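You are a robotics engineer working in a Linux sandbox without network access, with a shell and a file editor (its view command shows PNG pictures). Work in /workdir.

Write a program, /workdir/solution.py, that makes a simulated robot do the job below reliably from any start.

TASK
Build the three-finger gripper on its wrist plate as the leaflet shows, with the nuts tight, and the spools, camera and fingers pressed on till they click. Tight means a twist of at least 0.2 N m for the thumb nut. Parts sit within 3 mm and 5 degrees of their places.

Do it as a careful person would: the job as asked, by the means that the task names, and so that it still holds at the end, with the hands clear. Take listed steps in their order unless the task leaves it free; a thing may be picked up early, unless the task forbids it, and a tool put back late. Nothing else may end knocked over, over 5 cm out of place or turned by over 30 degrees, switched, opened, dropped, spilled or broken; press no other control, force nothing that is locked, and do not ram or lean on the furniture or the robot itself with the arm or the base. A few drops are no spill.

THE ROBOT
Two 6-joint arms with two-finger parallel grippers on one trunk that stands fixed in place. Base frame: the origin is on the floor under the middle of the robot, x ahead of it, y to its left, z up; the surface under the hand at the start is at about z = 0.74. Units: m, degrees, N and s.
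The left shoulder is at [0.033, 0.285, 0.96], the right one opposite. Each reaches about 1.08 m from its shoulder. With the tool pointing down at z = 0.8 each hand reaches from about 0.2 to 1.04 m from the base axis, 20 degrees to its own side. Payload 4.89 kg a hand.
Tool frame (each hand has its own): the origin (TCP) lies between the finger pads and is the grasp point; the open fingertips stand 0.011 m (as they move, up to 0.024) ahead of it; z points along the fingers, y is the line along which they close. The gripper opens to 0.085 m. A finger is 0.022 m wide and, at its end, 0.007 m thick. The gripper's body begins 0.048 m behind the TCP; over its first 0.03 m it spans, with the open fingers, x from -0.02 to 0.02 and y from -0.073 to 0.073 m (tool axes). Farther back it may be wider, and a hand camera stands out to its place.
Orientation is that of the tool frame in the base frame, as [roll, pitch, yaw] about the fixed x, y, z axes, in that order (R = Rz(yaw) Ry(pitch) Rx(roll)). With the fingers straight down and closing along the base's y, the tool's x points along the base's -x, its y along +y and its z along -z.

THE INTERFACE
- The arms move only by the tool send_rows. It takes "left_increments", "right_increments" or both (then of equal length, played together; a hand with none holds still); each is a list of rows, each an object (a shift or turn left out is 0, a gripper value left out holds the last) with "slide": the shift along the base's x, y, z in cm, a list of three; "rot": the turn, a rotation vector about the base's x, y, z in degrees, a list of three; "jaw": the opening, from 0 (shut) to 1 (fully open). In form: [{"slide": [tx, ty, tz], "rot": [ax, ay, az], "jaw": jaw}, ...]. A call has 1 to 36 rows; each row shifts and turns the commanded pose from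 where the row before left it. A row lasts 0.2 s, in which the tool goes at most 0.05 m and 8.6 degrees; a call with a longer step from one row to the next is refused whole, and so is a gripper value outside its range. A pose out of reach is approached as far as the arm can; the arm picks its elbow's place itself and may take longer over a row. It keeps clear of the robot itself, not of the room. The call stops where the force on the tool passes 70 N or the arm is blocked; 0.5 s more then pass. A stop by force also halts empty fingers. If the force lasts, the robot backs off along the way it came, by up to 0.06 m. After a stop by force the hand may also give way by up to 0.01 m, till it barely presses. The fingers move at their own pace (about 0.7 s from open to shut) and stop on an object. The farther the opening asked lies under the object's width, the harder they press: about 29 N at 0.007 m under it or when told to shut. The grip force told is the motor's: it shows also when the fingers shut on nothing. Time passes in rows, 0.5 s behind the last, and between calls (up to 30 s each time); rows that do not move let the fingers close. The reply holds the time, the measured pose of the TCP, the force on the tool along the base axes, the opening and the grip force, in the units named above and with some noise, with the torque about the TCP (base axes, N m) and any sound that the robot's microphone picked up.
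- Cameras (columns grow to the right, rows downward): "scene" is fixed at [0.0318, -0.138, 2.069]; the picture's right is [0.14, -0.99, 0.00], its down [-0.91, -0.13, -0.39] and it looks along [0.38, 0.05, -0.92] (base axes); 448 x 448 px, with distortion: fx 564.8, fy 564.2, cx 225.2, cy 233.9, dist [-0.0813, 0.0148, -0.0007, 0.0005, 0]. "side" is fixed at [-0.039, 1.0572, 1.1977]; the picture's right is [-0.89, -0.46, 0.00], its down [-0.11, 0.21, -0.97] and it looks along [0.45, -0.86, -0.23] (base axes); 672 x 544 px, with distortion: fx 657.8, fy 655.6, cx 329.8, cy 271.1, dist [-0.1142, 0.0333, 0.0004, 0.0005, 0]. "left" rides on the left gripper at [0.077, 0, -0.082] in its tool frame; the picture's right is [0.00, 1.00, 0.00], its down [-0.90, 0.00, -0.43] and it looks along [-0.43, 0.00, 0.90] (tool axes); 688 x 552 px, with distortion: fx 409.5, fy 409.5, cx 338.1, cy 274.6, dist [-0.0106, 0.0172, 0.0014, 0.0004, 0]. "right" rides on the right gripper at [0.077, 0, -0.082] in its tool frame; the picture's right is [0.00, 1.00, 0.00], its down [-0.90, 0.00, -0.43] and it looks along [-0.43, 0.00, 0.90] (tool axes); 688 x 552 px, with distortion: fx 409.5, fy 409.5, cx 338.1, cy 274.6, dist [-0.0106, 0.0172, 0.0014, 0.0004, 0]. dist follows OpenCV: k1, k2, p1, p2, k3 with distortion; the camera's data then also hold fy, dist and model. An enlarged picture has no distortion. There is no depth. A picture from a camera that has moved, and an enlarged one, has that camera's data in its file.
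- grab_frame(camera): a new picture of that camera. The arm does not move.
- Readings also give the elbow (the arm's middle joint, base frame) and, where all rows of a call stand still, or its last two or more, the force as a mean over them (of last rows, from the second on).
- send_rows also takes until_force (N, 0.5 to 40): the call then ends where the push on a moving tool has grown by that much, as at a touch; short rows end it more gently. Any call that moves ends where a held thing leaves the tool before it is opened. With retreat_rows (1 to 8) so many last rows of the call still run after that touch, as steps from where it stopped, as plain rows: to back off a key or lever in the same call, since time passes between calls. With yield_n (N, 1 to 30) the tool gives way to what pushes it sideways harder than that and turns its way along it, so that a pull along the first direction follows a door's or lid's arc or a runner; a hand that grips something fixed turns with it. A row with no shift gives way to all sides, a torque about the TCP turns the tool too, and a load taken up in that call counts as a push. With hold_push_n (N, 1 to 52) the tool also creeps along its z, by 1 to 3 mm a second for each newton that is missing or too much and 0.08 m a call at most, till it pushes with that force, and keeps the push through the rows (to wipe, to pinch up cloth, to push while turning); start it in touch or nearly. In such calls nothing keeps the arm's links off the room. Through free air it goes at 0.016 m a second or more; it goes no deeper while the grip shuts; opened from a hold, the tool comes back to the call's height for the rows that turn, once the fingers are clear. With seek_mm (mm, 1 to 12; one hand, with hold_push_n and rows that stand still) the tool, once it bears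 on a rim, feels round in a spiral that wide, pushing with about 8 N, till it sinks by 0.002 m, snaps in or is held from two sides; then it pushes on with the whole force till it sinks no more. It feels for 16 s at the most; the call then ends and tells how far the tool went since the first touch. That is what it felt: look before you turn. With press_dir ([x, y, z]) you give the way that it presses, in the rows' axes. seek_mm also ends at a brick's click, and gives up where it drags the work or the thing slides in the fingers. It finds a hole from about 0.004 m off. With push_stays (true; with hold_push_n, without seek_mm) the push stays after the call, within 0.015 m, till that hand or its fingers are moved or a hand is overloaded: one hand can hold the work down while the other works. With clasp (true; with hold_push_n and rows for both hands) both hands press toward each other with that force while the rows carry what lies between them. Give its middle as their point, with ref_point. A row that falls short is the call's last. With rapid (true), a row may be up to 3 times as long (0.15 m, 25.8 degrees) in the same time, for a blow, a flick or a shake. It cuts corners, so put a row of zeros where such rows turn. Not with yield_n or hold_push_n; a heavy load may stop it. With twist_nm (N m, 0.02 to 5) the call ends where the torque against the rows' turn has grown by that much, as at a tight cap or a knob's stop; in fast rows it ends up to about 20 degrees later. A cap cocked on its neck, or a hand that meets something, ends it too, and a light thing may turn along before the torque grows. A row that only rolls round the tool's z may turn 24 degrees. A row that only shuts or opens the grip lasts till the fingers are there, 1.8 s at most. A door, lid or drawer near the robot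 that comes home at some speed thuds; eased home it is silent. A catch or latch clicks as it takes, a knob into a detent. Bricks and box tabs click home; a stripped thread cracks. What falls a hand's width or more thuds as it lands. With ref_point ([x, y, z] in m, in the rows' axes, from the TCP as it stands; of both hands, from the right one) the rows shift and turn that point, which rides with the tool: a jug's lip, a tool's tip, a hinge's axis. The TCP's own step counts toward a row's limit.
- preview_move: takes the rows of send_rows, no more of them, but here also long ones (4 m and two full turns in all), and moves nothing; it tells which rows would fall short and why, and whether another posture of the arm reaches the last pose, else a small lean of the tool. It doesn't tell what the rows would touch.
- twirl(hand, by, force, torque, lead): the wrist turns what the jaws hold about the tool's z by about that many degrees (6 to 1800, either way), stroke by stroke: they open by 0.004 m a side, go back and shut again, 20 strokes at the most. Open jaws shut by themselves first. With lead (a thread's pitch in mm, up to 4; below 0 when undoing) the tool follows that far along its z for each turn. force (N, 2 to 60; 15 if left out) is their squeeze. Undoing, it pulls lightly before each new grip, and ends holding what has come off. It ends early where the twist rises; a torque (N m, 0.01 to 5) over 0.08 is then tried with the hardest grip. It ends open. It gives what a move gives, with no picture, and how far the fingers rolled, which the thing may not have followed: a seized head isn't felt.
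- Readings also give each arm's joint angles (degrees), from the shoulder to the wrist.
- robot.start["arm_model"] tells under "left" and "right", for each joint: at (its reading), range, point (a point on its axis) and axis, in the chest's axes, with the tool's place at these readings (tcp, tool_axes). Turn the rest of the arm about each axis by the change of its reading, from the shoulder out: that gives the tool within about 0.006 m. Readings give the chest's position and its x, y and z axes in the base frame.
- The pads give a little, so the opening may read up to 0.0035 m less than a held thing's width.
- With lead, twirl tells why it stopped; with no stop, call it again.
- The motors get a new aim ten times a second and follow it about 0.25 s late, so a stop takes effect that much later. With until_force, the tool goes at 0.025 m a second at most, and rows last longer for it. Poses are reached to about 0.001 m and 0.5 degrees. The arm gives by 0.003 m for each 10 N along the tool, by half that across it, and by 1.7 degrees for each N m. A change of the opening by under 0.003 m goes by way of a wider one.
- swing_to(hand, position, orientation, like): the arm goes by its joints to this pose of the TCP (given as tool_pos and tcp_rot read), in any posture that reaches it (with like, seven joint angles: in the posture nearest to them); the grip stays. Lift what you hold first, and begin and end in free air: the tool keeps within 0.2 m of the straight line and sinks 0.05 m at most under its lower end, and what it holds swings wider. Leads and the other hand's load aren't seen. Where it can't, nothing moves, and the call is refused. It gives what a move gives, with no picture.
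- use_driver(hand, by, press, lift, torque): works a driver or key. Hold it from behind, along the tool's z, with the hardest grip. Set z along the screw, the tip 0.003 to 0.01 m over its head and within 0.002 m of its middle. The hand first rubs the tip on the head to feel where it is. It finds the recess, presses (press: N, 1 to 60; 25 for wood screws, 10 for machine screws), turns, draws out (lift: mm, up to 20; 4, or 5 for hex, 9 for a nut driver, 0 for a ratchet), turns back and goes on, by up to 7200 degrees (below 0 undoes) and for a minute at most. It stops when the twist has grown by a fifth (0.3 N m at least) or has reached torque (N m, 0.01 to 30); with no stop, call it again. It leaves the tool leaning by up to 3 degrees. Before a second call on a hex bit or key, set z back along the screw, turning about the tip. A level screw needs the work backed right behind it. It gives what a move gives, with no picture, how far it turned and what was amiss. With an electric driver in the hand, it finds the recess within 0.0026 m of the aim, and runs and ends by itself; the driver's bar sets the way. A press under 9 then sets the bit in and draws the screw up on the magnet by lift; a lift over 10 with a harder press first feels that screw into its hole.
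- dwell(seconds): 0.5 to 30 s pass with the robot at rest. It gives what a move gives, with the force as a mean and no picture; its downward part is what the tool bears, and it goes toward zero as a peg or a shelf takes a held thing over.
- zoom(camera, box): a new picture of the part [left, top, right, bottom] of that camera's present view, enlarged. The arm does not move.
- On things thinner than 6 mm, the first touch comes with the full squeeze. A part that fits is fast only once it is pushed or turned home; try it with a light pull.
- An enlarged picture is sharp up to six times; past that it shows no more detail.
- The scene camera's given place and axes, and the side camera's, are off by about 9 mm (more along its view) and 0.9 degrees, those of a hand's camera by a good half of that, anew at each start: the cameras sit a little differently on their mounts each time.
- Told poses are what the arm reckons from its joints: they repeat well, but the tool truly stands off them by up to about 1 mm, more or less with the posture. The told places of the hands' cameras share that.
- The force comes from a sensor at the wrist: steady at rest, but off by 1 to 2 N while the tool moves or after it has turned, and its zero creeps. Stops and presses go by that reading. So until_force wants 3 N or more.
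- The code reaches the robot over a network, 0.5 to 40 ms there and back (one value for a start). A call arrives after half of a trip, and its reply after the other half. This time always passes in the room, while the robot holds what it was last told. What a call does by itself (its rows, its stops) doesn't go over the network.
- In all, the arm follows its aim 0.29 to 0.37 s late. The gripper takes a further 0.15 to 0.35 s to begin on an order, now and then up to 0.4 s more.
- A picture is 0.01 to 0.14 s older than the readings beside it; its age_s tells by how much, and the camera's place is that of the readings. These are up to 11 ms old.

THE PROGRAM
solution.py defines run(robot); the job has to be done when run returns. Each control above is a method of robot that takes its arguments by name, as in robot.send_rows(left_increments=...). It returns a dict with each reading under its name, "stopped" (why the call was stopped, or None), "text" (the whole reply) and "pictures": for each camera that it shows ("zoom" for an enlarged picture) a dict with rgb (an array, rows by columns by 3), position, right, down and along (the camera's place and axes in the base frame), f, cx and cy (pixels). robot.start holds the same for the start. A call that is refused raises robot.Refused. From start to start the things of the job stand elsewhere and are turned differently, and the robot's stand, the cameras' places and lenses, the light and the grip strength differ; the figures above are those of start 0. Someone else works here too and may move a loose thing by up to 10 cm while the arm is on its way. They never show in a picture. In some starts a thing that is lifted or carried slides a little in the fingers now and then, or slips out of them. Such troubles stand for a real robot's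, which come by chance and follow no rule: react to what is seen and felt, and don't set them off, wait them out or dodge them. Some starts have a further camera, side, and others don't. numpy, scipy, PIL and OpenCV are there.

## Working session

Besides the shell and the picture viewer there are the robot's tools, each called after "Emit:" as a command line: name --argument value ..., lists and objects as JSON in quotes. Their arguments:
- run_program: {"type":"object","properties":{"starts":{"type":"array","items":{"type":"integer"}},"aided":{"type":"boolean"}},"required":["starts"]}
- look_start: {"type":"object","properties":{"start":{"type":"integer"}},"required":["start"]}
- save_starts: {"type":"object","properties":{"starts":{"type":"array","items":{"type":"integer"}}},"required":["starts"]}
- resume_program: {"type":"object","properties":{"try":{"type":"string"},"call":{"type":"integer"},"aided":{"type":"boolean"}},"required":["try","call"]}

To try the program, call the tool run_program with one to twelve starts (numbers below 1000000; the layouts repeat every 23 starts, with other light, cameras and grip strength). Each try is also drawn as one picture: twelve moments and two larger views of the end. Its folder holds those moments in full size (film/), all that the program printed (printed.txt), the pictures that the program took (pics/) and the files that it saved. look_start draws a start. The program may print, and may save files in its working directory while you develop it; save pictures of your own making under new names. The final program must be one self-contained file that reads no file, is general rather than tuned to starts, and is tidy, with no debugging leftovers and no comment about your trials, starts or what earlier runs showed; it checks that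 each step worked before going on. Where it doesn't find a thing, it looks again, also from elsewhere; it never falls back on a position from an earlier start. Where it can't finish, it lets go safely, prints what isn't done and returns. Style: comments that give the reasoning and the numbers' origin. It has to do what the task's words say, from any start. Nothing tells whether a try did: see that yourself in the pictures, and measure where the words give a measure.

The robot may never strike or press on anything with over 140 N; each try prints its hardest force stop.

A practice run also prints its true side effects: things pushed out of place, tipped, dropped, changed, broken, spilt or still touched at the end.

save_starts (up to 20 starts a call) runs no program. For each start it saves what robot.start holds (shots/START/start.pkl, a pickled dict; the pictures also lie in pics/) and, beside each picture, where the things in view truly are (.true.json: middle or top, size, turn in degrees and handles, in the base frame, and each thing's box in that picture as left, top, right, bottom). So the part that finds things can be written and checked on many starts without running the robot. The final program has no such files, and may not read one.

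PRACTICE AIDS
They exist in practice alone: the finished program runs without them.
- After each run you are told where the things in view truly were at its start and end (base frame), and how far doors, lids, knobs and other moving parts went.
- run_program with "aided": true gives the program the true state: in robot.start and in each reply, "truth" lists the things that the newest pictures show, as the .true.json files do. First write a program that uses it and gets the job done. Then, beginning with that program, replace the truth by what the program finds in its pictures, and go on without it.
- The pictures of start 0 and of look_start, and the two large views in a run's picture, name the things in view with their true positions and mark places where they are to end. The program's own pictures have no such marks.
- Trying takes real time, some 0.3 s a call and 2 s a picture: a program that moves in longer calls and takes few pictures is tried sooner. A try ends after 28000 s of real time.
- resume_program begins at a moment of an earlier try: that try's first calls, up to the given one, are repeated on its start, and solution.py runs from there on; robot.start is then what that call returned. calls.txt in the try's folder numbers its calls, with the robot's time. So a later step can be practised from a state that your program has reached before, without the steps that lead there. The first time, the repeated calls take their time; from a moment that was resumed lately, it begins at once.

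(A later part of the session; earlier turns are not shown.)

```bash
cd /workdir && cat src/f_arm.py src/g_bench.py
```

```text
# ------------------------------------------------------------------------------------------------
# The arms
# ------------------------------------------------------------------------------------------------

class Setback(Exception):
    """A step did not work; it may be tried again."""


class Dropped(Setback):
    """The part is no longer between the fingers."""


def first_that_works(action, choices):
    for choice in choices[:-1]:
        with contextlib.suppress(Setback):
            return action(choice)
    return action(choices[-1])


def pointing_down(point, yaw):
    return shift(*point) @ turn(z=yaw) @ DOWN


def raised(pose, z):
    return shift(z=z - pose[2, 3]) @ pose


def line(start, goal, step=45.0):
    """Poses for rows along a straight line; a row may go 50 mm and turn 8.6 degrees."""
    move = np.r_[goal[:3, 3] - start[:3, 3], turn_between(start, goal)]
    count = int(max(length(move[:3]) / step, length(move[3:]) / 8.5)) + 1
    return [nudged(start, move * (k + 1) / count) for k in range(count)]


class Arm:
    """One arm with its gripper and camera."""

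    def __init__(self, robot, name):
        self.robot, self.name, self.reply = robot, name, robot.start
        self.side = 1 if name == "left" else -1
        self.base = 1000 * np.add(robot.start["chest position"],
                                  robot.start["arm_model"][name]["point"][0])
        self.lens = robot.start["pictures"][name]
        self.mount = np.eye(4)          # how the camera truly sits
        self.error = np.zeros(3)        # by this its told places are shifted to suit the bench
        self.bias = np.zeros(6)         # by this the tool's readings are brought to suit them
        self.asked, self.heard, self.wood = self.opening, "", None
        # Out of the other arm's way and of the scene camera's view of the work.
        self.rest = pointing_down(self.base + [360, 180 * self.side, 160], 0)

    @property
    def pose(self):
        pose = shift(*1000 * np.array(self.reply[self.name + "_tool_pos"]))
        angles = self.reply[self.name + "_tcp_rot"]
        pose[:3, :3] = Rotation.from_euler("xyz", angles, degrees=True).as_matrix()
        return nudged(pose, self.bias)

    @property
    def opening(self):
        return 1000 * self.reply[self.name + "_grip_width"]

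    @property
    def lift(self):
        """The upward force on the tool."""
        return self.reply[self.name + "_wrist_force"][2]

    def bearing(self, point):
        """Where the arm heads when its wrist is at this point: the wrist is 127 mm to one side."""
        x, y = np.asarray(point)[:2] - self.base[:2]
        return np.degrees(np.arctan2(y, x) + self.side * np.arcsin(127 / max(np.hypot(x, y), 127)))

    def posture(self, pose):
        """How far the pose is inside the arm's range (in mm or degrees, whichever is nearer its
        end), and points along the wrist and forearm. The lengths are those of the arm model."""
        wrist = carry(pose, (0, 0, -242))
        out, across = turn(z=self.bearing(wrist))[:3, :2].T
        axis = np.cross(pose[:3, 2], across)
        bend = np.degrees(np.arcsin(min(length(axis), 1)))
        axis = axis / max(length(axis), 1e-6)
        fore = wrist - 100 * axis + 127 * self.side * across
        ahead, above = (fore - self.base) @ out, fore[2] - self.base[2]
        span = np.hypot(ahead, above)
        roll = np.degrees(np.arccos(np.clip(-pose[:3, 0] @ axis, -1, 1)))
        # Nearer to its own shoulder than this, the robot holds the hand back.
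        beside = length((carry(pose, HAND.corners) - self.base)[:, :2]).min()
        slack = min(808 - span, span - 148, ahead - 70, beside - 135, bend - 25, 170 - roll)
        rise = np.arctan2(above, ahead) + np.arccos(
            np.clip((span ** 2 + 425 ** 2 - 392 ** 2) / (2 * 425 * span), -1, 1))
        elbow = self.base + 425 * (np.cos(rise) * out + np.sin(rise) * UP)
        return slack, np.vstack([wrist, wrist - 100 * axis, np.linspace(fore, elbow, 5)])

    def room(self, pose, opening, things, enough):
        """The least room between the arm at this pose and the things. Its joints are 60 mm in
        radius, and get a margin."""
        bones = self.posture(pose)[1]
        return min(hand_room(pose, opening, things, enough),
                   *(shape.distance(carry(inverse(at), bones)).min() - 78 for shape, at in things))

    def sweep(self, start, goal):
        """Poses for rows that go round the arm's base and keep the wrist within its turn."""
        def numbers(pose):
            x, y, z = pose[:3, 3] - self.base
            tilt = turn_onto(-UP, pose[:3, 2])
            bearing = self.bearing(carry(pose, (0, 0, -242)))
            yaw = bearing + wrap(heading(turn(*-tilt) @ pose) - bearing)
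            return np.array([azimuth((x, y)), np.hypot(x, y), z, yaw, *tilt])

        def pose_of(angle, radius, z, yaw, *tilt):
            point = self.base + carry(turn(z=angle), (radius, 0, z))
            return shift(*point) @ turn(*tilt) @ turn(z=yaw) @ DOWN

        first, last = numbers(start), numbers(goal)
        change = abs(last - first)
        way = length([np.radians(change[0]) * max(first[1], last[1]), change[1], change[2]])
        count = int(max(way / 45, (change[3] + length(change[4:])) / 8.3)) + 1
        return [pose_of(*row) for row in np.linspace(first, last, count + 1)[1:]]

    def call(self, control, **arguments):
        """Runs a control of the robot. Returns why it ended early, if it did so as was asked."""
        try:
            reply = getattr(self.robot, control)(**arguments)
        except self.robot.Refused as refusal:
            raise Setback(f"a move was refused ({refusal})") from None
        self.reply, why = {**self.reply, **reply}, reply.get("stopped") or ""
        self.heard += str(reply.get("heard") or "")
        if "left the tool" in why:
            raise Dropped("it slipped out of the fingers")
        if "passed its limit" in why or "blocked" in why:
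            raise Setback(why)
        return why

    def follow(self, path, opening=None, **options):
        """Plays the poses as rows. Returns whether the touch asked for ended them."""
        while path:
            path = line(self.pose, path[0], 49.5) + path[1:]
            poses, path = [self.pose] + path[:36], path[36:]
            rows = [{"slide": ((b[:3, 3] - a[:3, 3]) / 10).tolist(),
                     "rot": turn_between(a, b).round(6).tolist()} for a, b in zip(poses, poses[1:])]
            if opening is not None and opening != self.asked:
                rows[0]["jaw"], self.asked = min(opening / FULL_OPENING, 1.0), opening
            if self.call("send_rows", **{self.name + "_increments": rows}, **options):
                return True
        return False

    def move(self, goal, step=45.0, **options):
        return self.follow(line(self.pose, goal, step), **options)

    def lower(self, stages, force=6.0):
        """Goes straight down till it meets that force. Each stage is a way and its step per row:
        the arm stops 0.3 s late, which adds about 5 N for each mm of step."""
        depths = np.cumsum([way / np.ceil(way / step) for way, step in stages if way > 0
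                            for _ in np.arange(np.ceil(way / step))])
        return self.follow([shift(z=-depth) @ self.pose for depth in depths], until_force=force)

    def open_to(self, opening):
        self.follow([self.pose], opening)

    def picture(self, point, width):
        """A picture about that wide round the point, enlarged as far as it stays sharp."""
        seen = carry(inverse(self.pose @ HAND_CAMERA @ self.mount), point)
        scale = self.lens["f"] / max(seen[2], 1)
        size = np.array(self.lens["rgb"].shape[1::-1])
        half = size / 2 * np.clip(width * scale / size[0], 1 / 6, 1)
        middle = np.clip(seen[:2] * scale + [self.lens["cx"], self.lens["cy"]], half, size - half)
        self.call("zoom", camera=self.name, box=np.r_[middle - half, middle + half].tolist())
        picture = Picture(self.reply["pictures"]["zoom"], self.mount, self.error)
        # The tool's readings stand up to 1 mm off its camera's; bring them into line.
        tool = picture.told @ inverse(HAND_CAMERA)
        self.bias = self.bias + np.r_[(tool - self.pose)[:3, 3], turn_between(self.pose, tool)]
        picture.jaws = jaw_bodies(tool, self.opening + PAD_GIVE)
        return picture


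# ------------------------------------------------------------------------------------------------
# What stands on the bench
# ------------------------------------------------------------------------------------------------

def slab(xs, ys, zs):
    return Shape([(block(xs, ys, zs), None)], spacing=1000), np.eye(4)


TABLE_TOP = slab((-1500, 1500), (-1500, 1500), (0, TABLE))
ROBOT_STAND = slab((-300, 185), (-700, 700), (0, 805))
# Loose parts may be moved at any time, so the hands travel above the tallest of them everywhere.
LOOSE_LAYER = slab((0, 1500), (-1500, 1500), (0, TABLE + SERVO.height - 3))


class Part:
    def __init__(self, kind, pose):
        self.kind, self.pose = kind, pose

    @property
    def body(self):
        return self.kind.shape, self.pose

    @property
    def middle(self):
        return carry(self.pose, self.kind.shape.middle)

    @property
    def standing(self):
        """Whether it is upright on the table or in the rack."""
        return lean(self.pose) < 1 and self.pose[2, 3] < TABLE + RACK_FLOOR + 1

    def is_at(self, pose, distance=2.0, angle=3.5):
        off = inverse(pose) @ self.pose
        turned = lean(off) if self.kind.round else length(turn_between(pose, self.pose))
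        middle = self.kind.shape.middle
        return length(carry(off, middle) - middle) < distance and turned < angle

    def turn_over(self):
        middle = self.kind.shape.middle
        self.pose = self.pose @ shift(*middle) @ turn(y=180) @ shift(*-middle)

    def clashes(self, others):
        """Whether one of the others takes up the room where this part was thought to be."""
        return any(length(other.middle - self.middle) < 10 or gap([self.body], [other.body], 0) < -4
                   for other in others)


def guesses(tones, tone, spot, radius, area):
    """The kinds and poses of standing parts that might explain a patch of colour."""
    for kind in KINDS.values():
        if kind.tone == tone and kind.area[0] < area < kind.area[1]:
            poses = tones.best(kind.shape, tone, spot, 0.6 * radius + 12, 360 if kind.round else 12)
            yield from ((kind, pose) for score, pose in poses[:2] if score > 0.5)


def judge(tones, kind, pose):
    """Fits a guess to the picture's edges. Returns a score, over 1 for a true part, and the part."""
    picture, shape = tones.picture, kind.shape
    pose, support = fit([picture], shape, pose, [4, 4, 0, 0, 0, 0 if kind.round else 10], 0,
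                        tones.cover, reaches=(4, 2.5, 1.5, 0.8, 0.5))
    if (Outline(picture, shape, pose, tones.cover).share < 0.5
            or not picture.contains(picture.project(carry(pose, shape.corners))).all()
            or gap([(shape, pose)], tones.cover, 0) < -4):
        return 0.0, None
    return support * tones.compare(shape, pose, kind.tone)[0] / kind.clarity, Part(kind, pose)


def crossing(pictures, points):
    """The point nearest to the sight lines from each picture's camera to its point."""
    rays = [point - picture.pose[:3, 3] for picture, point in zip(pictures, points)]
    across = [1.001 * np.eye(3) - np.outer(ray, ray) / (ray @ ray) for ray in rays]
    return np.linalg.solve(sum(across), sum(plane @ point for plane, point in zip(across, points)))


def identify(views, kind, point, known, fixtures):
    """Finds a part near the point, however it lies, in the Tones of pictures from several sides.
    Returns a score, over 1 for a true part, and the part."""
    shape, pictures = kind.shape, [tones.picture for tones in views]

    def colours(pose):
        return np.mean([tones.compare(shape, pose, kind.side_tone)[0] for tones in views])

    def turned(pose, angles):
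        return nudged(pose, np.r_[0, 0, 0, angles], shape.middle)

    def placed(pose, reach):
        """The pose shifted to where its colours suit all views."""
        points = [carry(tones.compare(shape, pose, kind.side_tone, reach)[1], shape.middle)
                  for tones in views]
        pose = shift(*crossing(pictures, points) - carry(pose, shape.middle)) @ pose
        pose = max(pose, grounded(shape, pose), key=lambda pose: pose[2, 3])
        return colours(pose), pose

    def improved(score, pose):
        """The pose turned, in ever smaller steps, till its colours suit no better."""
        for angle in (12, 12, 6, 6, 3) if shape is PALM else (24, 12, 12, 6):
            for axis in np.eye(3)[:3 - kind.round]:
                score, pose = ranked([(score, pose)]
                                     + [placed(turned(pose, pose[:3, :3] @ axis * way), 6)
                                        for way in (angle, -angle)])[0]
        return score, pose

    def fitted(pose, spread):
        pose, support = fit(pictures, shape, pose, spread, 0, known,
                            reaches=(6, 6, 4, 2.5, 1.5, 0.8, 0.5))
        # It has to rest on something, and only a loose thing can have given way to it.
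        possible = (gap([(shape, pose)], known + [TABLE_TOP]) < 3
                    and gap([(shape, pose)], fixtures + [TABLE_TOP]) > -3)
        return possible * support * colours(pose) / min(kind.clarity, 0.45), pose

    trials = []
    for side in kind.undersides:
        rest = turned(shift(*point - shape.middle), turn_onto(side, -UP))
        step = 360 if kind.round and abs(side[2]) == 1 else 15 if shape is PALM else 30
        trials += ranked(placed(turned(rest, yaw * UP), 15 + shape.radius)
                         for yaw in range(0, 360, step))[:max(2, 6 // len(kind.undersides))]
    found = [(0.0, shift(*point))]
    for score, pose in [improved(*trial) for trial in ranked(trials)[:8] if trial[0] > 0.4]:
        if score > 0.55:
            score, pose = fitted(pose, [4, 4, 4, 12, 12, 12])
            # Resting on the table is likelier than any other attitude, and is known more exactly.
            if kind.round:
                pose = pose @ turn(z=azimuth(-pose[2, :3]))
            side = min(kind.undersides @ pose[:3, :3].T, key=lambda side: side[2])
            level = grounded(shape, turned(pose, turn_onto(side, -UP)))
            level_score, level = fitted(level, [2, 2, 0.1, 0, 0, 5])
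            found += [(0.9 * score, pose), (level_score, grounded(shape, level))]
    score, pose = ranked(found)[0]
    return score, Part(kind, pose)


class Bench:
    """The poses of the wrist plate, the rack and the leaflet, the loose parts, the fitted ones by
    the numbers of their steps, and whatever else stands about."""

    def __init__(self):
        self.plate = self.rack = self.leaflet = None
        self.loose, self.fitted, self.clutter = [], {}, []

    def assembly(self):
        return [(CLAMPED_WRIST, self.plate)] + [part.body for part in self.fitted.values()]

    def fixtures(self):
        return self.assembly() + [(RACK, self.rack), (LEAFLET, self.leaflet)]

    def known(self, *without):
        return self.fixtures() + [part.body for part in self.loose if part not in without]

    def obstacles(self, *without):
        return self.known(*without) + self.clutter + [ROBOT_STAND]

    def seat(self, step):
        _, host, seat = STEPS[step]
        return (self.plate if host is None else self.fitted[host].pose) @ seat

    def add(self, part):
        self.loose = [part] + [other for other in self.loose if not other.clashes([part])]

    def supply(self, kind):
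        return [part for part in self.loose if part.kind is kind]

    def surplus(self, kind):
        """How many parts of this kind are known beyond those needed; below 0 if some are missing."""
        return len(self.supply(kind)) - sum(name == kind.name and step not in self.fitted
                                            for step, (name, _, _) in enumerate(STEPS))

    def within(self, point):
        """Whether a point is on the free part of this job's stretch of the table."""
        x, y = (point - self.plate[:3, 3])[:2]
        return (-265 < x < 440 and abs(y) < 620
                and all(shape.distance(point) > 0 for shape, _ in self.clutter))

    def overview(self, picture):
        """Finds the plate, the rack and the leaflet in the scene camera's picture."""
        tones = Tones(picture, table_colour(picture))
        centre = picture.locate(picture.size / 2, TABLE)
        plate_score, plate = tones.best(CLAMPED_WRIST, "dark", centre, 400, 10)[0]
        tones.explain(CLAMPED_WRIST, plate)
        rack_score, rack = tones.best(FULL_RACK, "red", centre, 400, 10)[0]
        if plate_score < 0.7 or rack_score < 0.5:
            raise Setback("the wrist plate and the rack are not in view")
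        # The leaflet stands beyond the plate and faces the robot.
        beyond = shift(plate[0, 3] + 220, plate[1, 3], TABLE)
        leaflet = ranked(tones.compare(LEAFLET, beyond @ turn(z=angle - 90), "pale", 200)
                         for angle in range(-25, 26, 5))[0][1]
        self.plate, self.rack = plate, rack
        self.leaflet = fit([picture], LEAFLET, leaflet, [20, 20, 0, 0, 0, 5], 0,
                           reaches=(20, 12, 8, 5, 3))[0]

    def move_plate(self, plate):
        """The scene camera errs alike for all three fixtures, so they are corrected together."""
        error = shift(*(plate - self.plate)[:2, 3])
        self.plate, self.rack, self.leaflet = plate, error @ self.rack, error @ self.leaflet

    def refine(self, pictures):
        """Fits the rack and the leaflet to pictures from the hands."""
        self.rack = fit(pictures, RACK, self.rack, [6, 6, 0, 0, 0, 3], 0, reaches=(8, 6, 3, 1.5))[0]
        self.leaflet = fit(pictures, LEAFLET, self.leaflet, [12, 12, 0, 0, 0, 3], 0,
                           reaches=(20, 15, 10, 6, 3))[0]

    def map_clutter(self, survey):
        """Fences off the wall and the table beyond the survey, and notes the large things beside
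        the kit as blocks as high as the tallest of them, a box with a webcam on it."""
        (x, y), top = self.plate[:2, 3], TABLE + 135
        self.clutter = [slab((x + 450, 2000), (-2000, 2000), (0, 2000))]
        self.clutter += [slab((x - 260, 2000), (y + 640 * side, 2000 * side), (0, top))
                         for side in (-1, 1)]
        xs, ys = np.arange(-240, 331, 10), np.arange(-640, 641, 10)
        cells = self.plate[:3, 3] + block(xs, ys, [0])
        taken = np.zeros(len(cells), bool)
        for picture, wood in survey:
            tones, pixels = Tones(picture, wood, self.known()), picture.project(cells)
            strange = sample(tones.maps["any"] * (tones.floor == TABLE), pixels[None])[0]
            taken |= (strange > 0.7) & picture.contains(pixels)
        labels, count = ndimage.label(ndimage.binary_opening(taken.reshape(len(xs), len(ys))))
        for label in range(1, count + 1):
            patch = cells[labels.ravel() == label]
            if len(patch) > 20 and length(patch.mean(0) - self.plate[:3, 3]) > 380:
                self.clutter.append((Shape([(layers(patch[:, :2], TABLE, top), None)], spacing=10),
                                     np.eye(4)))

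    def notice(self, picture, wood):
        """Brings the standing parts up to date with a picture. Returns those that it shows."""
        seen, kept = [], [part for part in self.loose if not part.standing]
        tones = Tones(picture, wood,
                      self.assembly() + [(LEAFLET, self.leaflet)] + [part.body for part in kept])

        def accept(trials):
            score, part = (ranked(judge(tones, *trial) for trial in trials) + [(0, None)])[0]
            if score > 1:
                seen.append(part)
                tones.explain(*part.body)
            return score > 1

        standing = [part for part in self.loose if part.standing]
        for part in sorted(standing, key=lambda part: -part.kind.shape.height):
            shown = picture.shows(carry(part.pose, part.kind.shape.corners), tones.cover, 0).mean()
            colour, pose = tones.compare(*part.body, part.kind.tone, 5) if shown else (0, None)
            if colour > 0.5 and accept([(part.kind, pose)]):
                continue
            if colour > 0.5 and shown < 1:
                tones.explain(*part.body)
            if colour > 0.5 or shown < 0.7:
                kept.append(part)
        for slot in RACK_SLOTS:
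            foot = self.rack @ shift(*slot, RACK_FLOOR)
            if (picture.contains(picture.project(foot[:3, 3]))
                    and all(length((part.pose - foot)[:3, 3]) > 20 for part in seen + kept)):
                accept((kind, tones.compare(kind.shape, foot @ turn(z=facing), "red", 8)[1])
                       for kind in (KINDS["thumb"], KINDS["finger"]) for facing in (0, 180))
        tones.explain(RACK, self.rack)
        for tone in ("dark", "gold", "teal", "pale"):
            tried = []
            while spots := [spot for spot in tones.spots(tone, 20) if spot[2] not in tried]:
                tried.append(spots[0][2])
                accept(guesses(tones, tone, *spots[0]))
        self.loose = seen + [part for part in kept if not part.clashes(seen)]
        return seen
```

```bash
cd /workdir && head -c 29000 src/h_job.py
```

```text
# ------------------------------------------------------------------------------------------------
# The job
# ------------------------------------------------------------------------------------------------

def note(*words):
    pass


def show(picture, bodies, **more):
    pass


TIGHT = 0.2                 # N m, as the task asks
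PITCH = 1.25                # of the M8 studs
THREAD = 8.0                # a nut that is put on meets the thread this far above its seat
STEEPEST = 62               # tilted farther than this, the wrist comes too near the table
ANYWHERE = (0, -0.35, 0.35)     # grips at the middle of a part's waist and near both its ends
# Wide pictures of these places, counted from the wrist plate, cover the table within reach.
SURVEY = [(130, 300), (-130, 300), (130, 0), (130, -330), (-130, -330), (-130, 0)]


def way_out(tool):
    """The most nearly upward direction in which the pads slide past what is between them."""
    way = UP - tool[2, 1] * tool[:3, 1]
    return way / length(way)


def widest(tool, width, things):
    """How wide the jaws may open round a part without touching its neighbours."""
    return width + max((11, 8, 5), key=lambda extra: hand_room(tool, width + extra, things, 1.8))


class Job:
    """One arm works at a time, while the other waits at its rest."""

    def __init__(self, robot):
        self.robot, self.bench = robot, Bench()
        self.right, self.left = Arm(robot, "right"), Arm(robot, "left")
        self.arm = self.left
        self.held = None            # the part between the fingers, in the tool's frame
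        self.fast = False           # whether the part of the present step has been made fast
        self.taken_from = np.zeros(3)
        self.last_seen = None       # where to begin looking for a part that has gone missing
        self.tried = []             # the tool's poses at the present step's grips so far
        self.stumped = 0            # how often in the present step there was no part to be had
        self.misses = dict.fromkeys(KINDS.values(), 0)      # searches in vain

    # Moving ---------------------------------------------------------------------------------------

    def use(self, arm):
        if arm is not self.arm:
            self.travel(self.arm.rest)
        self.arm = arm

    def reaches(self, arm, pose):
        """Whether the arm gets there and stays clear of the one that waits."""
        other = self.left if arm is self.right else self.right
        hand = carry(pose, [(0, 0, 0), (0, 0, -242)])[:, :2]
        return (arm.posture(pose)[0] > 4 and length(hand - other.base[:2]).min() > 400
                and length(hand - other.rest[:2, 3]).min() > 280)

    def clear_height(self, pose, opening):
        """The least height, from the pose upward, at which arm and load have room to travel."""
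        things, held = self.bench.obstacles() + [LOOSE_LAYER], self.held
        while pose[2, 3] < TABLE + 410 and (
                self.arm.room(pose, opening, things, 13) < 12
                or held and gap([(held.kind.shape, pose @ held.pose)], things, 13) < 12):
            pose = shift(z=8) @ pose
        return pose[2, 3]

    def travel(self, goal, opening=None, exactly=True):
        """Goes up, across and down to the goal, no higher than it takes to clear everything."""
        arm = self.arm
        way = [arm.pose] + arm.sweep(arm.pose, goal)
        heights = ndimage.maximum_filter1d(
            [self.clear_height(pose, max(arm.opening, opening or 0)) for pose in way], 3)
        heights = np.minimum(np.maximum.accumulate(heights),
                             np.maximum.accumulate(heights[::-1])[::-1])
        way = [raised(pose, z) for pose, z in zip(way, heights)]
        # The arm lags by a third of a second; a still row keeps it from cutting the corners.
        stops = [arm.pose, way[0]] + way + [way[-1], goal]
        arm.follow([row for a, b in zip(stops, stops[1:]) for row in line(a, b, 49)], opening)
        if exactly and not near(arm.pose, goal, 3, 2):
            arm.move(goal)
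            if not near(arm.pose, goal, 3, 2):
                raise Setback("the arm fell short")

    def over(self, point, height, yaw):
        """Goes above a point with open jaws, or as near to that as the arm reaches."""
        arm, point = self.arm, np.array([point[0], point[1], TABLE + height])
        inward = (arm.base + [480, -150 * arm.side, 0] - point) * [1, 1, 0]
        for share in np.linspace(0, 1, 40):
            goal = pointing_down(point + share * inward, yaw)
            if self.reaches(arm, goal):
                goal = raised(goal, self.clear_height(goal, FULL_OPENING))
                if self.reaches(arm, goal):
                    break
        self.travel(goal, FULL_OPENING, exactly=False)

    # Looking --------------------------------------------------------------------------------------

    def calibrate(self, swing):
        """Finds how the hand's camera sits on its mount from three views of the wrist plate and one
        of the robot's own finger pads. Returns the plate's pose as this arm reckons it."""
        arm, bench, views = self.arm, self.bench, []
        for yaw, height in ((0, 250), (-60, 190), (60, 190)):
            centre = carry(bench.plate, (0, 10, 45))
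            self.over(centre, height, arm.bearing(centre) + yaw + swing)
            views.append(arm.picture(centre, 220 if views else 300))
            if not yaw:
                arm.wood = table_colour(views[0])
                tones = Tones(views[0], arm.wood)
                bench.move_plate(tones.compare(CLAMPED_WRIST, bench.plate, "dark", 70)[1])
        arm.open_to(35)
        pads = arm.picture(carry(arm.pose, (5, 0, 5)), 90)
        jaws, pads.jaws = pads.jaws, []

        def sights(numbers):
            """The numbers: six for the mount, six for the plate, three for each view's own error."""
            mount, plate = nudged(np.eye(4), numbers), nudged(bench.plate, numbers[6:])
            things = [(view, WRIST, shift(*error) @ plate)
                      for view, error in zip(views, numbers[12:].reshape(3, 3))]
            return [(picture, shape, picture.pose @ inverse(picture.told @ mount) @ pose, ())
                    for picture, shape, pose in things + [(pads, PAD, jaw) for _, jaw in jaws]]

        def support(numbers, count):
            return min(Outline(*sight).support() for sight in sights(numbers)[:count])

        spread = [4, 4, 8, 0.5, 0.5, 0.5, 10, 10, 1, 0.05, 0.05, 5] + [0.25] * 9
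        # The mount errs most along the view, so the fit is begun from three depths.
        rough = max((adjust(lambda numbers: sights(numbers)[:3], spread, 25, (6, 4, 2, 1, 0.5),
                            depth * np.eye(21)[2]) for depth in (-14, 0, 14)),
                    key=lambda numbers: support(numbers, 3))
        numbers = adjust(sights, spread, 3, numbers=rough)
        note("calibrated", arm.name, numbers[:12], support(numbers, 5))
        if support(numbers, 5) < 0.62:
            raise Setback("the wrist plate does not show clearly")
        arm.mount = nudged(np.eye(4), numbers)
        return nudged(bench.plate, numbers[6:])

    def prepare(self):
        """Finds the fixtures, calibrates both hands' cameras and surveys the table."""
        bench, survey, place = self.bench, [], None
        for arm in (self.left, self.right):
            arm.follow(arm.sweep(arm.pose, arm.rest))
        rows, columns = self.robot.start["pictures"]["scene"]["rgb"].shape[:2]

        def overview(border):
            box = [border, border, columns - border, rows - border]
            bench.overview(Picture(self.robot.zoom(camera="scene", box=box)["pictures"]["zoom"]))

        first_that_works(overview, (0, 30, 60))
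        for arm, spots in ((self.left, SURVEY[:2]), (self.right, SURVEY[2:])):
            self.use(arm)
            plate = first_that_works(self.calibrate, (0, 25, -25))
            # Both arms are made to agree on where the plate is.
            place = np.r_[plate[:2, 3], TABLE] if place is None else place
            arm.error = place - plate[:3, 3]
            note("error", arm.error)
            bench.move_plate(shift(*arm.error) @ plate)
            for spot in spots:
                self.over(place + [*spot, 0], 300, 0)
                survey.append((arm.picture(place + [*spot, 0], 520), arm.wood))
        bench.refine([picture for picture, _ in survey])
        for picture, wood in survey:
            seen = bench.notice(picture, wood)
            show(picture, [part.body for part in seen])
        bench.map_clutter(survey)
        self.last_seen = place
        note("found", len(bench.loose), "clutter", [(c.middle - place)[:2].round() for c, _ in bench.clutter])

    def views(self, point, height, width, swing=0):
        """Slanting pictures of a place from three sides, by the arm on whose side it is."""
        self.use(self.left if point[1] > 120 else self.right)
        for yaw in self.arm.bearing(point) + swing + np.array([0, -100, 100]):
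            self.over(point - carry(turn(z=yaw), (80, 0, 0)), point[2] - TABLE + height, yaw)
            yield self.arm.picture(point, width)

    def examine(self, kind, point, swing):
        """Looks closely at a place, and notes the part of that kind if one lies there."""
        known = self.bench.known()
        views = [Tones(picture, self.arm.wood, known, kind.side_tone)
                 for picture in self.views(point, 140, 3.2 * kind.shape.radius + 95, swing)]
        score, part = identify(views, kind, point, known, self.bench.fixtures())
        # Where both ends look alike: a part that topples lies with its top the way that it went.
        went = part.middle - self.taken_from
        if kind.reversible and part.pose[:3, 2] @ (went + length(went) * UP + UP) < 0:
            part.turn_over()
        note("  examined", kind.name, point, score, part.middle, lean(part.pose))
        for tones in views:
            show(tones.picture, [(*part.body, known)] if part else [], examine=(kind.name, point, self.arm.wood), known=known)
        if score > 1:
            self.bench.add(part)

    def suspects(self, kind, place, swing):
        """The unexplained patches of a kind's colour round a place: in how many of three views
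        each one shows, and where it is."""
        bench, patches = self.bench, []
        for picture in self.views(place, 260, 480, swing):
            before = list(bench.loose)
            for part in bench.notice(picture, self.arm.wood):
                # One picture doesn't tell for sure what a fallen part is, nor which way up.
                if ((part.kind is kind or bench.surplus(part.kind) > 0)
                        and not any(part.is_at(old.pose, 8, 10) for old in before)):
                    bench.loose.remove(part)
            tones = Tones(picture, self.arm.wood, bench.known(), kind.side_tone)
            show(picture, [], search=(kind.name, place, self.arm.wood), known=bench.obstacles())
            patches.append([spot for spot, radius, _ in tones.spots(kind.side_tone, 12, kind.glimpse)
                            if radius < 1.7 * kind.shape.radius and bench.within(spot)])
        return ranked((sum(any(length(spot - other) < kind.shape.radius for other in others)
                           for others in patches), spot) for spots in patches for spot in spots)

    def search(self, kind):
        """Looks for a missing part: where it was last, then all over the table. After a search in
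        vain it looks from other sides, and also follows up what shows in one view only."""
        bench, examined, swing = self.bench, [], (0, 45, -45)[self.misses[kind] % 3]
        places = sorted((bench.plate[:3, 3] + [*spot, 0] for spot in SURVEY + [(0, 0)]),
                        key=lambda place: length(place - self.last_seen))
        for place in [np.r_[self.last_seen[:2], TABLE]] + places:
            for count, spot in self.suspects(kind, place, swing):
                likely = count > 1 or self.misses[kind] or length((spot - self.last_seen)[:2]) < 120
                if likely and all(length(spot - old) > kind.shape.radius + 8 for old in examined):
                    examined.append(spot)
                    self.examine(kind, spot, swing)
                    if bench.surplus(kind) >= 0:
                        self.misses[kind] = 0
                        return
        self.misses[kind] += 1

    def gauge(self, picture, slack=1.0):
        """Measures how the held part sits between the fingers. Returns whether it shows there."""
        held, tool = self.held, self.arm.pose
        pads = carry(inverse(held.pose), (0, 0, 15))
        spin = 0 if held.kind.round else 1

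        def sights(numbers):
            return [(picture, held.kind.shape, tool @ nudged(held.pose, numbers, pads), ())]

        def support(numbers):
            return Outline(*sights(numbers)[0]).support()

        firm = adjust(sights, slack * np.array([0.7, 0.5, 0.4, 0.3, 0.4, spin]), 3)
        slid = max((adjust(sights, [4, 0.5, 4, 0.3, 10, spin], 9, (4, 2.5, 1.5, 0.8, 0.5),
                           swing * np.eye(6)[4]) for swing in (0, -18, 18)),
                   key=lambda numbers: support(numbers) - abs(numbers[4]) / 300)
        # One picture tells depth poorly, so a slide is believed only where it shows plainly.
        plain = support(slid) > support(firm) and length(slid[:3]) + abs(slid[4]) / 3 > 2.2
        note("  in hand", firm, slid, np.array([support(firm), support(slid)]), "SLID" * int(plain))
        numbers = slid if plain else firm
        if support(numbers) < 0.45:
            return False
        held.pose = nudged(held.pose, numbers, pads)
        return True

    def sight(self, kind, seat):
        """The part of that kind that sits on the seat or short of it, if one shows there. Unless
        the view from where the hand is shows it seated, it is looked at from three sides."""
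        shape, cover = kind.shape, self.bench.assembly()
        middle, width = carry(seat, shape.middle), 2.2 * shape.radius + 70

        def found(pictures, sideways, tilt):
            spread = [sideways, sideways, 4, tilt, tilt, 0 if kind.round else 1]
            pose, support = max((fit(pictures, shape, shift(z=height) @ seat, spread, 0, cover,
                                     reaches=(2.5, 1.5, 0.8, 0.5)) for height in (0, 4, 8, 12)),
                                key=lambda trial: trial[1])
            note("  seen", (pose - seat)[:3, 3], turn_between(seat, pose), support)
            show(pictures[0], [(shape, pose, cover)])
            return Part(kind, pose) if support > 0.6 else None

        part = found([self.arm.picture(middle, width)], 0.3, 0.5)
        if part and part.is_at(seat):
            return part
        return found(list(self.views(middle, 110, width)), 1, 3)

    # Choosing grips -------------------------------------------------------------------------------

    def ease(self, arm, tool, width, things):
        """How good a pose is for gripping or letting go: room counts most, a straight wrist a
        little, and it is better not to repeat what has been tried."""
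        if not (self.reaches(arm, tool) and self.reaches(arm, shift(z=80) @ tool)):
            return -np.inf
        room = arm.room(tool, width + 5, things, 5)
        if room < 1 or arm.room(tool, width, [TABLE_TOP], 1) < 1:
            return -np.inf
        twist = wrap(heading(tool) - arm.bearing(tool[:3, 3]))
        repeats = sum(near(tool, old, 12, 25) for old in self.tried)
        return (room + hand_room(tool, width + 11, things, 5)) / 2 - (twist / 100) ** 2 - repeats

    def plan_fit(self, arm, part, things, seat):
        """The best way for this arm to take a part straight to its seat: its merit, the grip, its
        width, and by how much a round part is best turned on the way."""
        kind = part.kind
        takes, leaves = (np.array([self.ease(arm, pose @ grip, width, things)
                                   for grip, width in kind.grips]) for pose in (part.pose, seat))
        # The camera should see the part just before it is gripped.
        points = carry(part.pose, kind.shape.corners[::5])
        takes -= [6 * np.mean(~in_sight((part.pose @ grip @ HAND_CAMERA)[:3, 3] + 45 * UP, points,
                                        things)) for grip, _ in kind.grips]
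        merits = np.minimum.outer(takes, leaves) + 0.3 * np.add.outer(takes, leaves)
        if not kind.round:
            merits[~np.eye(len(takes), dtype=bool)] = -np.inf
        (grip, width), (other, _) = (kind.grips[k] for k in divmod(merits.argmax(), len(takes)))
        return merits.max(), grip, width, other @ inverse(grip)

    def plan_shift(self, arm, part, things, along=(0,)):
        """The best way for this arm to take a part so as to stand it up elsewhere, or else to lay
        it on its side: its merit, the grip, its width and None. The hand tilts one way to take
        the part and the other way to leave it, which turns the part by a right angle. `along`
        lists where on the waist the pads may lie, in shares of its length from the middle."""
        kind, options = part.kind, [(-np.inf, None, None, None)]
        for (frame, width, waist), share, pitch in itertools.product(kind.pinches, along,
                                                                     range(-180, 180, 10)):
            grip = (frame @ shift(z=share * waist) @ turn(y=pitch)
                    @ shift(z=tip_ahead(width) - 9) @ DOWN)
            if lean(part.pose @ grip @ DOWN) > STEEPEST or not self.reaches(arm, part.pose @ grip):
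                continue
            rests = [rest for rest in kind.rests(grip) if lean(rest @ grip @ DOWN) < STEEPEST]
            if not rests:
                continue
            # The pads are drawn back till they clear what is under them, at both ends of the way.
            for pose, under in 2 * [(part.pose, things + [TABLE_TOP]), (rests[0], [TABLE_TOP])]:
                lack = 2.5 - hand_room(pose @ grip, width + 5, under, 2.5)
                grip = shift(*lack * pose[2, :3]) @ grip
            x, _, z = carry(inverse(grip) @ frame, np.outer(np.arange(waist) - waist / 2, UP)).T
            contact = np.sum((abs(x) < 10) & (z < tip_ahead(width) - 1.5))
            if contact >= 5 and hand_room(grip, width + 6, [(kind.shape, np.eye(4))], 2) > 1.5:
                tool = part.pose @ grip
                tilts = np.array([lean(tool @ DOWN), lean(rests[0] @ grip @ DOWN)])
                options.append((self.ease(arm, tool, width, things) + min(contact, 14) / 2
                                - 12 * abs(tool[2, 1]) - np.sum((tilts / 35) ** 2)
                                - lean(rests[0]) / 5, grip, width, None))
        return ranked(options)[0]

    def plan_rest(self):
        """The best pose in which to put the held part down: on a free spot that the right arm,
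        which always reaches the wrist plate, can take it from."""
        arm, kind, grip = self.arm, self.held.kind, inverse(self.held.pose)
        things = self.bench.obstacles()
        rest = max(kind.rests(grip), key=lambda rest: (
            hand_room(rest @ grip, arm.opening, [TABLE_TOP], 0)
            - max(0, lean(rest @ grip @ DOWN) - STEEPEST - 5)))
        rest = shift(*-carry(rest, kind.shape.middle)[:2]) @ rest
        # The table's edge is 280 mm from the plate, and a part might roll.
        spots = self.bench.plate[:3, 3] + block(range(-140, 141, 35), range(-385, 386, 35), [5])
        free = np.min([shape.distance(carry(inverse(pose), spots)) for shape, pose in things], 0)
        merits = np.minimum(free - kind.shape.radius, 70) / 10 - length(spots - arm.pose[:3, 3]) / 150
        spots = [(merit, spot) for merit, spot in ranked(zip(merits, spots))
                 if all(self.reaches(hand, pointing_down(spot + [0, 50, 0], 0))
                        for hand in (arm, self.right))]
        options = [(-np.inf, None)]
        for (merit, spot), yaw in itertools.product(spots[:12], range(0, 360, 30)):
            pose = shift(*spot[:2]) @ turn(z=yaw) @ rest
            if gap([(kind.shape, pose)], things, 8) >= 8:
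                merit += self.ease(arm, shift(z=2) @ pose @ grip, arm.opening + 8, things)
                if 45 < lean(pose) < 135:       # to stand it up, a hand must tilt toward its top
                    above = shift(*spot + 25 * UP) @ turn(z=azimuth(pose[:3, 2]))
                    merit += max(-8, self.ease(self.right, above @ turn(y=58) @ DOWN, 30, things))
                options.append((merit, pose))
        pose = ranked(options)[0][1]
        if pose is None:
            raise Setback("there is no room to put it down")
        return pose

    # Handling -------------------------------------------------------------------------------------

    def take(self, part, grip, width, lift):
        arm, bench, kind = self.arm, self.bench, part.kind
        tool = part.pose @ grip
        self.taken_from = self.last_seen = part.middle
        self.tried.append(tool)
        opening = widest(tool, width, bench.obstacles(part))
        top = max(carry(part.pose, kind.shape.corners)[:, 2].max(), TABLE + SERVO.height - 3)
        fingertips = min(carry(pose, PAD.corners)[:, 2].min() for _, pose in jaw_bodies(tool, width))
        out = way_out(tool)
        back = shift(*out * (top + 13 - fingertips) / out[2])
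        self.travel(back @ tool, opening)

        # It may have been moved meanwhile, so it is looked at once more.
        picture = arm.picture(part.middle, 2.2 * kind.shape.radius + 110)
        seen = bench.notice(picture, arm.wood)
        same = [other for other in bench.supply(kind) if other.is_at(part.pose, 6, 8)]
        if not same:
            show(picture, [other.body for other in seen])
            raise Setback("it is not where it was seen")
        bench.loose.remove(same[0])
        pose = same[0].pose
        if not part.standing:
            pose, support = fit([picture], kind.shape, pose, [1.5, 1.5, 0, 0, 0, 2], 0,
                                bench.obstacles(), reaches=(2.5, 1.5, 0.8, 0.5))
            note("  stray support", support)
            if support < 0.4:
                raise Setback("it is not where it was seen")
        note("  at hover: off", (pose - part.pose)[:3, 3], "open", opening - width, "" if same[0] in seen else "UNSEEN")
        show(picture, [(kind.shape, pose)])
        tool = pose @ grip
        if hand_room(tool, opening, bench.obstacles(), 0) < -1:
            bench.add(Part(kind, pose))
            raise Setback("something has come into the fingers' way")
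        try:
            arm.move(shift(*-8 * out) @ back @ tool)
            touched = arm.move(tool, 5, until_force=6)
            if not near(arm.pose, tool, 1.5 if touched else 3, 2):
                raise Setback("the fingers did not get down beside it")
            arm.open_to(width - 8)          # 7 mm under its width gives the full squeeze
            if abs(arm.opening - width) > 2.5:
                raise Setback("the fingers did not close on it")
        except Setback:
            arm.open_to(opening)
            arm.move(back @ tool)
            raise
        self.held = Part(kind, inverse(arm.pose) @ pose)
        # A part that has fallen may be wedged in.
        if lift and not part.standing and arm.move(back @ arm.pose, 5, until_force=12):
            self.let_go()
            raise Setback("it is stuck")

    def let_go(self):
        """Opens the jaws and draws them off the part."""
        arm, part = self.arm, Part(self.held.kind, self.arm.pose @ self.held.pose)
        self.held, self.last_seen = None, part.middle
        if arm.asked < arm.opening - 2:
            arm.open_to(widest(arm.pose, arm.opening, self.bench.obstacles()))
        out = way_out(arm.pose)
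        tips = carry(arm.pose, [(x, 0, tip_ahead(arm.opening)) for x in (-11, 11)])
        way = (carry(part.pose, part.kind.shape.corners) @ out).max() - (tips @ out).min() + 13
        arm.move(shift(*way * out) @ arm.pose, 20)

    def put_down(self):
        """Puts the held part on a free spot of the table."""
        arm, kind, shape = self.arm, self.held.kind, self.held.kind.shape
        for _ in range(4):
            pose = self.plan_rest()
            note("  put down at", pose[:3, 3], "lean", lean(pose), "tilt", lean(pose @ inverse(self.held.pose) @ DOWN))
            tool = pose @ inverse(self.held.pose)
            self.tried += 5 * [tool]
            self.travel(shift(z=55) @ tool)
            picture = arm.picture(carry(pose, shape.middle) + 25 * UP, 2.2 * shape.radius + 150)
            self.gauge(picture, 3)
            show(picture, [(shape, arm.pose @ self.held.pose)])
            picture.jaws.append((shape, arm.pose @ self.held.pose))
            self.bench.notice(picture, arm.wood)
            # A finger topples from 4 degrees toward its knee, and rocks over from 1 degree back.
            bow = turn(x=-1.5 * (kind.tone == "red" and lean(pose) < 1))
            tool, things = pose @ bow @ inverse(self.held.pose), self.bench.obstacles()
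            if min(gap([(shape, pose)], things), hand_room(tool, arm.opening + 5, things, 3)) >= 2:
                arm.move(shift(z=50) @ tool)
                arm.lower([(42, 5), (18, 1)], 4)
                note("  down", (arm.pose - tool)[:3, 3], turn_between(tool, arm.pose))
                if arm.pose[2, 3] < tool[2, 3] + 8:
                    self.let_go()
                    return self.bench.add(Part(kind, pose))
        raise Setback("it could not be put down")

    # Fitting --------------------------------------------------------------------------------------

    def clicked(self):
        """Whether a catch has snapped, and has not popped open again."""
        return self.arm.heard.rfind("snap") > self.arm.heard.rfind("pop")

    def press(self, seat):
        """Lowers the held part into its seat. Returns whether it went as far as it should, which
        for a nut is to the start of the thread."""
        arm, kind, home = self.arm, self.held.kind, seat @ inverse(self.held.pose)
        forced = kind.joint in ("catch", "friction")

        def height():
            return arm.pose[2, 3] - home[2, 3] - THREAD * (kind.joint == "thread")

        arm.heard, unloaded = "", arm.lift
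        arm.lower([(8, 1), (kind.sinks - 13, 5), (14, 1)], 7 if forced else 4)
        note("  touch", (arm.pose - home)[:3, 3], turn_between(home, arm.pose))
        if height() > 2 and not self.clicked():
            arm.follow([arm.pose] * 3, hold_push_n=10, seek_mm=3)
            note("  seek", (arm.pose - home)[:3, 3], turn_between(home, arm.pose))
        if forced and not self.clicked():
            # No harder than this: from about 20 N on, the part would slide up between the pads.
            arm.lower([(height() + 7, 0.7)], 13)
            note("  push", (arm.pose - home)[:3, 3], turn_between(home, arm.pose))
        if kind.joint != "catch" or height() >= 2 or self.clicked():
            return height() < 2 or self.clicked()
        # It is home, but no click was heard: a light pull tells whether it has caught.
        arm.move(shift(z=3) @ home, 1)
        note("  pull", unloaded - arm.lift)
        caught = self.clicked() or unloaded - arm.lift > 5
        if kind.reversible and not caught:
            self.held.turn_over()
            raise Setback("it does not catch this way up")
        return caught

    def tighten(self, seat):
        """Runs the held nut down its thread. Returns whether it took the twist that is asked for."""
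        arm, grip = self.arm, self.held.kind.grips[0][0]
        # The hand has to turn about the stud itself, also where the nut has slid between the pads.
        nut = shift(*seat[:2, 3], (arm.pose @ self.held.pose)[2, 3]) @ turn(z=heading(arm.pose))
        if not near(arm.pose, nut @ grip, 1.6, 1.5):
            arm.open_to(arm.opening + 8)
            arm.move(nut @ grip, 2)
        self.held.pose = inverse(grip)
        # The nut has six and a half turns to go, and a call makes about three.
        asked, twist = 1.5 * TIGHT, 0.0
        for _ in range(7):
            why = arm.call("twirl", hand=arm.name, by=1800, lead=PITCH, torque=asked)
            arm.asked = arm.opening
            note("  twirl", (arm.pose - nut @ grip)[:3, 3])
            if "rose to the torque" in why:
                twist = asked
            elif slipped := re.search(r"about ([\d.]+) N m", why):     # a weak grip slips first
                twist = max(twist, float(slipped[1]))
            if twist >= 1.25 * TIGHT:
                break
        return twist > TIGHT

    def line_up(self, step, spin):
        """Brings the held part to just above its seat, and returns the seat as it is seen."""
        arm, bench, held = self.arm, self.bench, self.held
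        shape, (_, host, target) = held.kind.shape, STEPS[step]
        home = bench.seat(step) @ spin @ inverse(held.pose)
        sel
```

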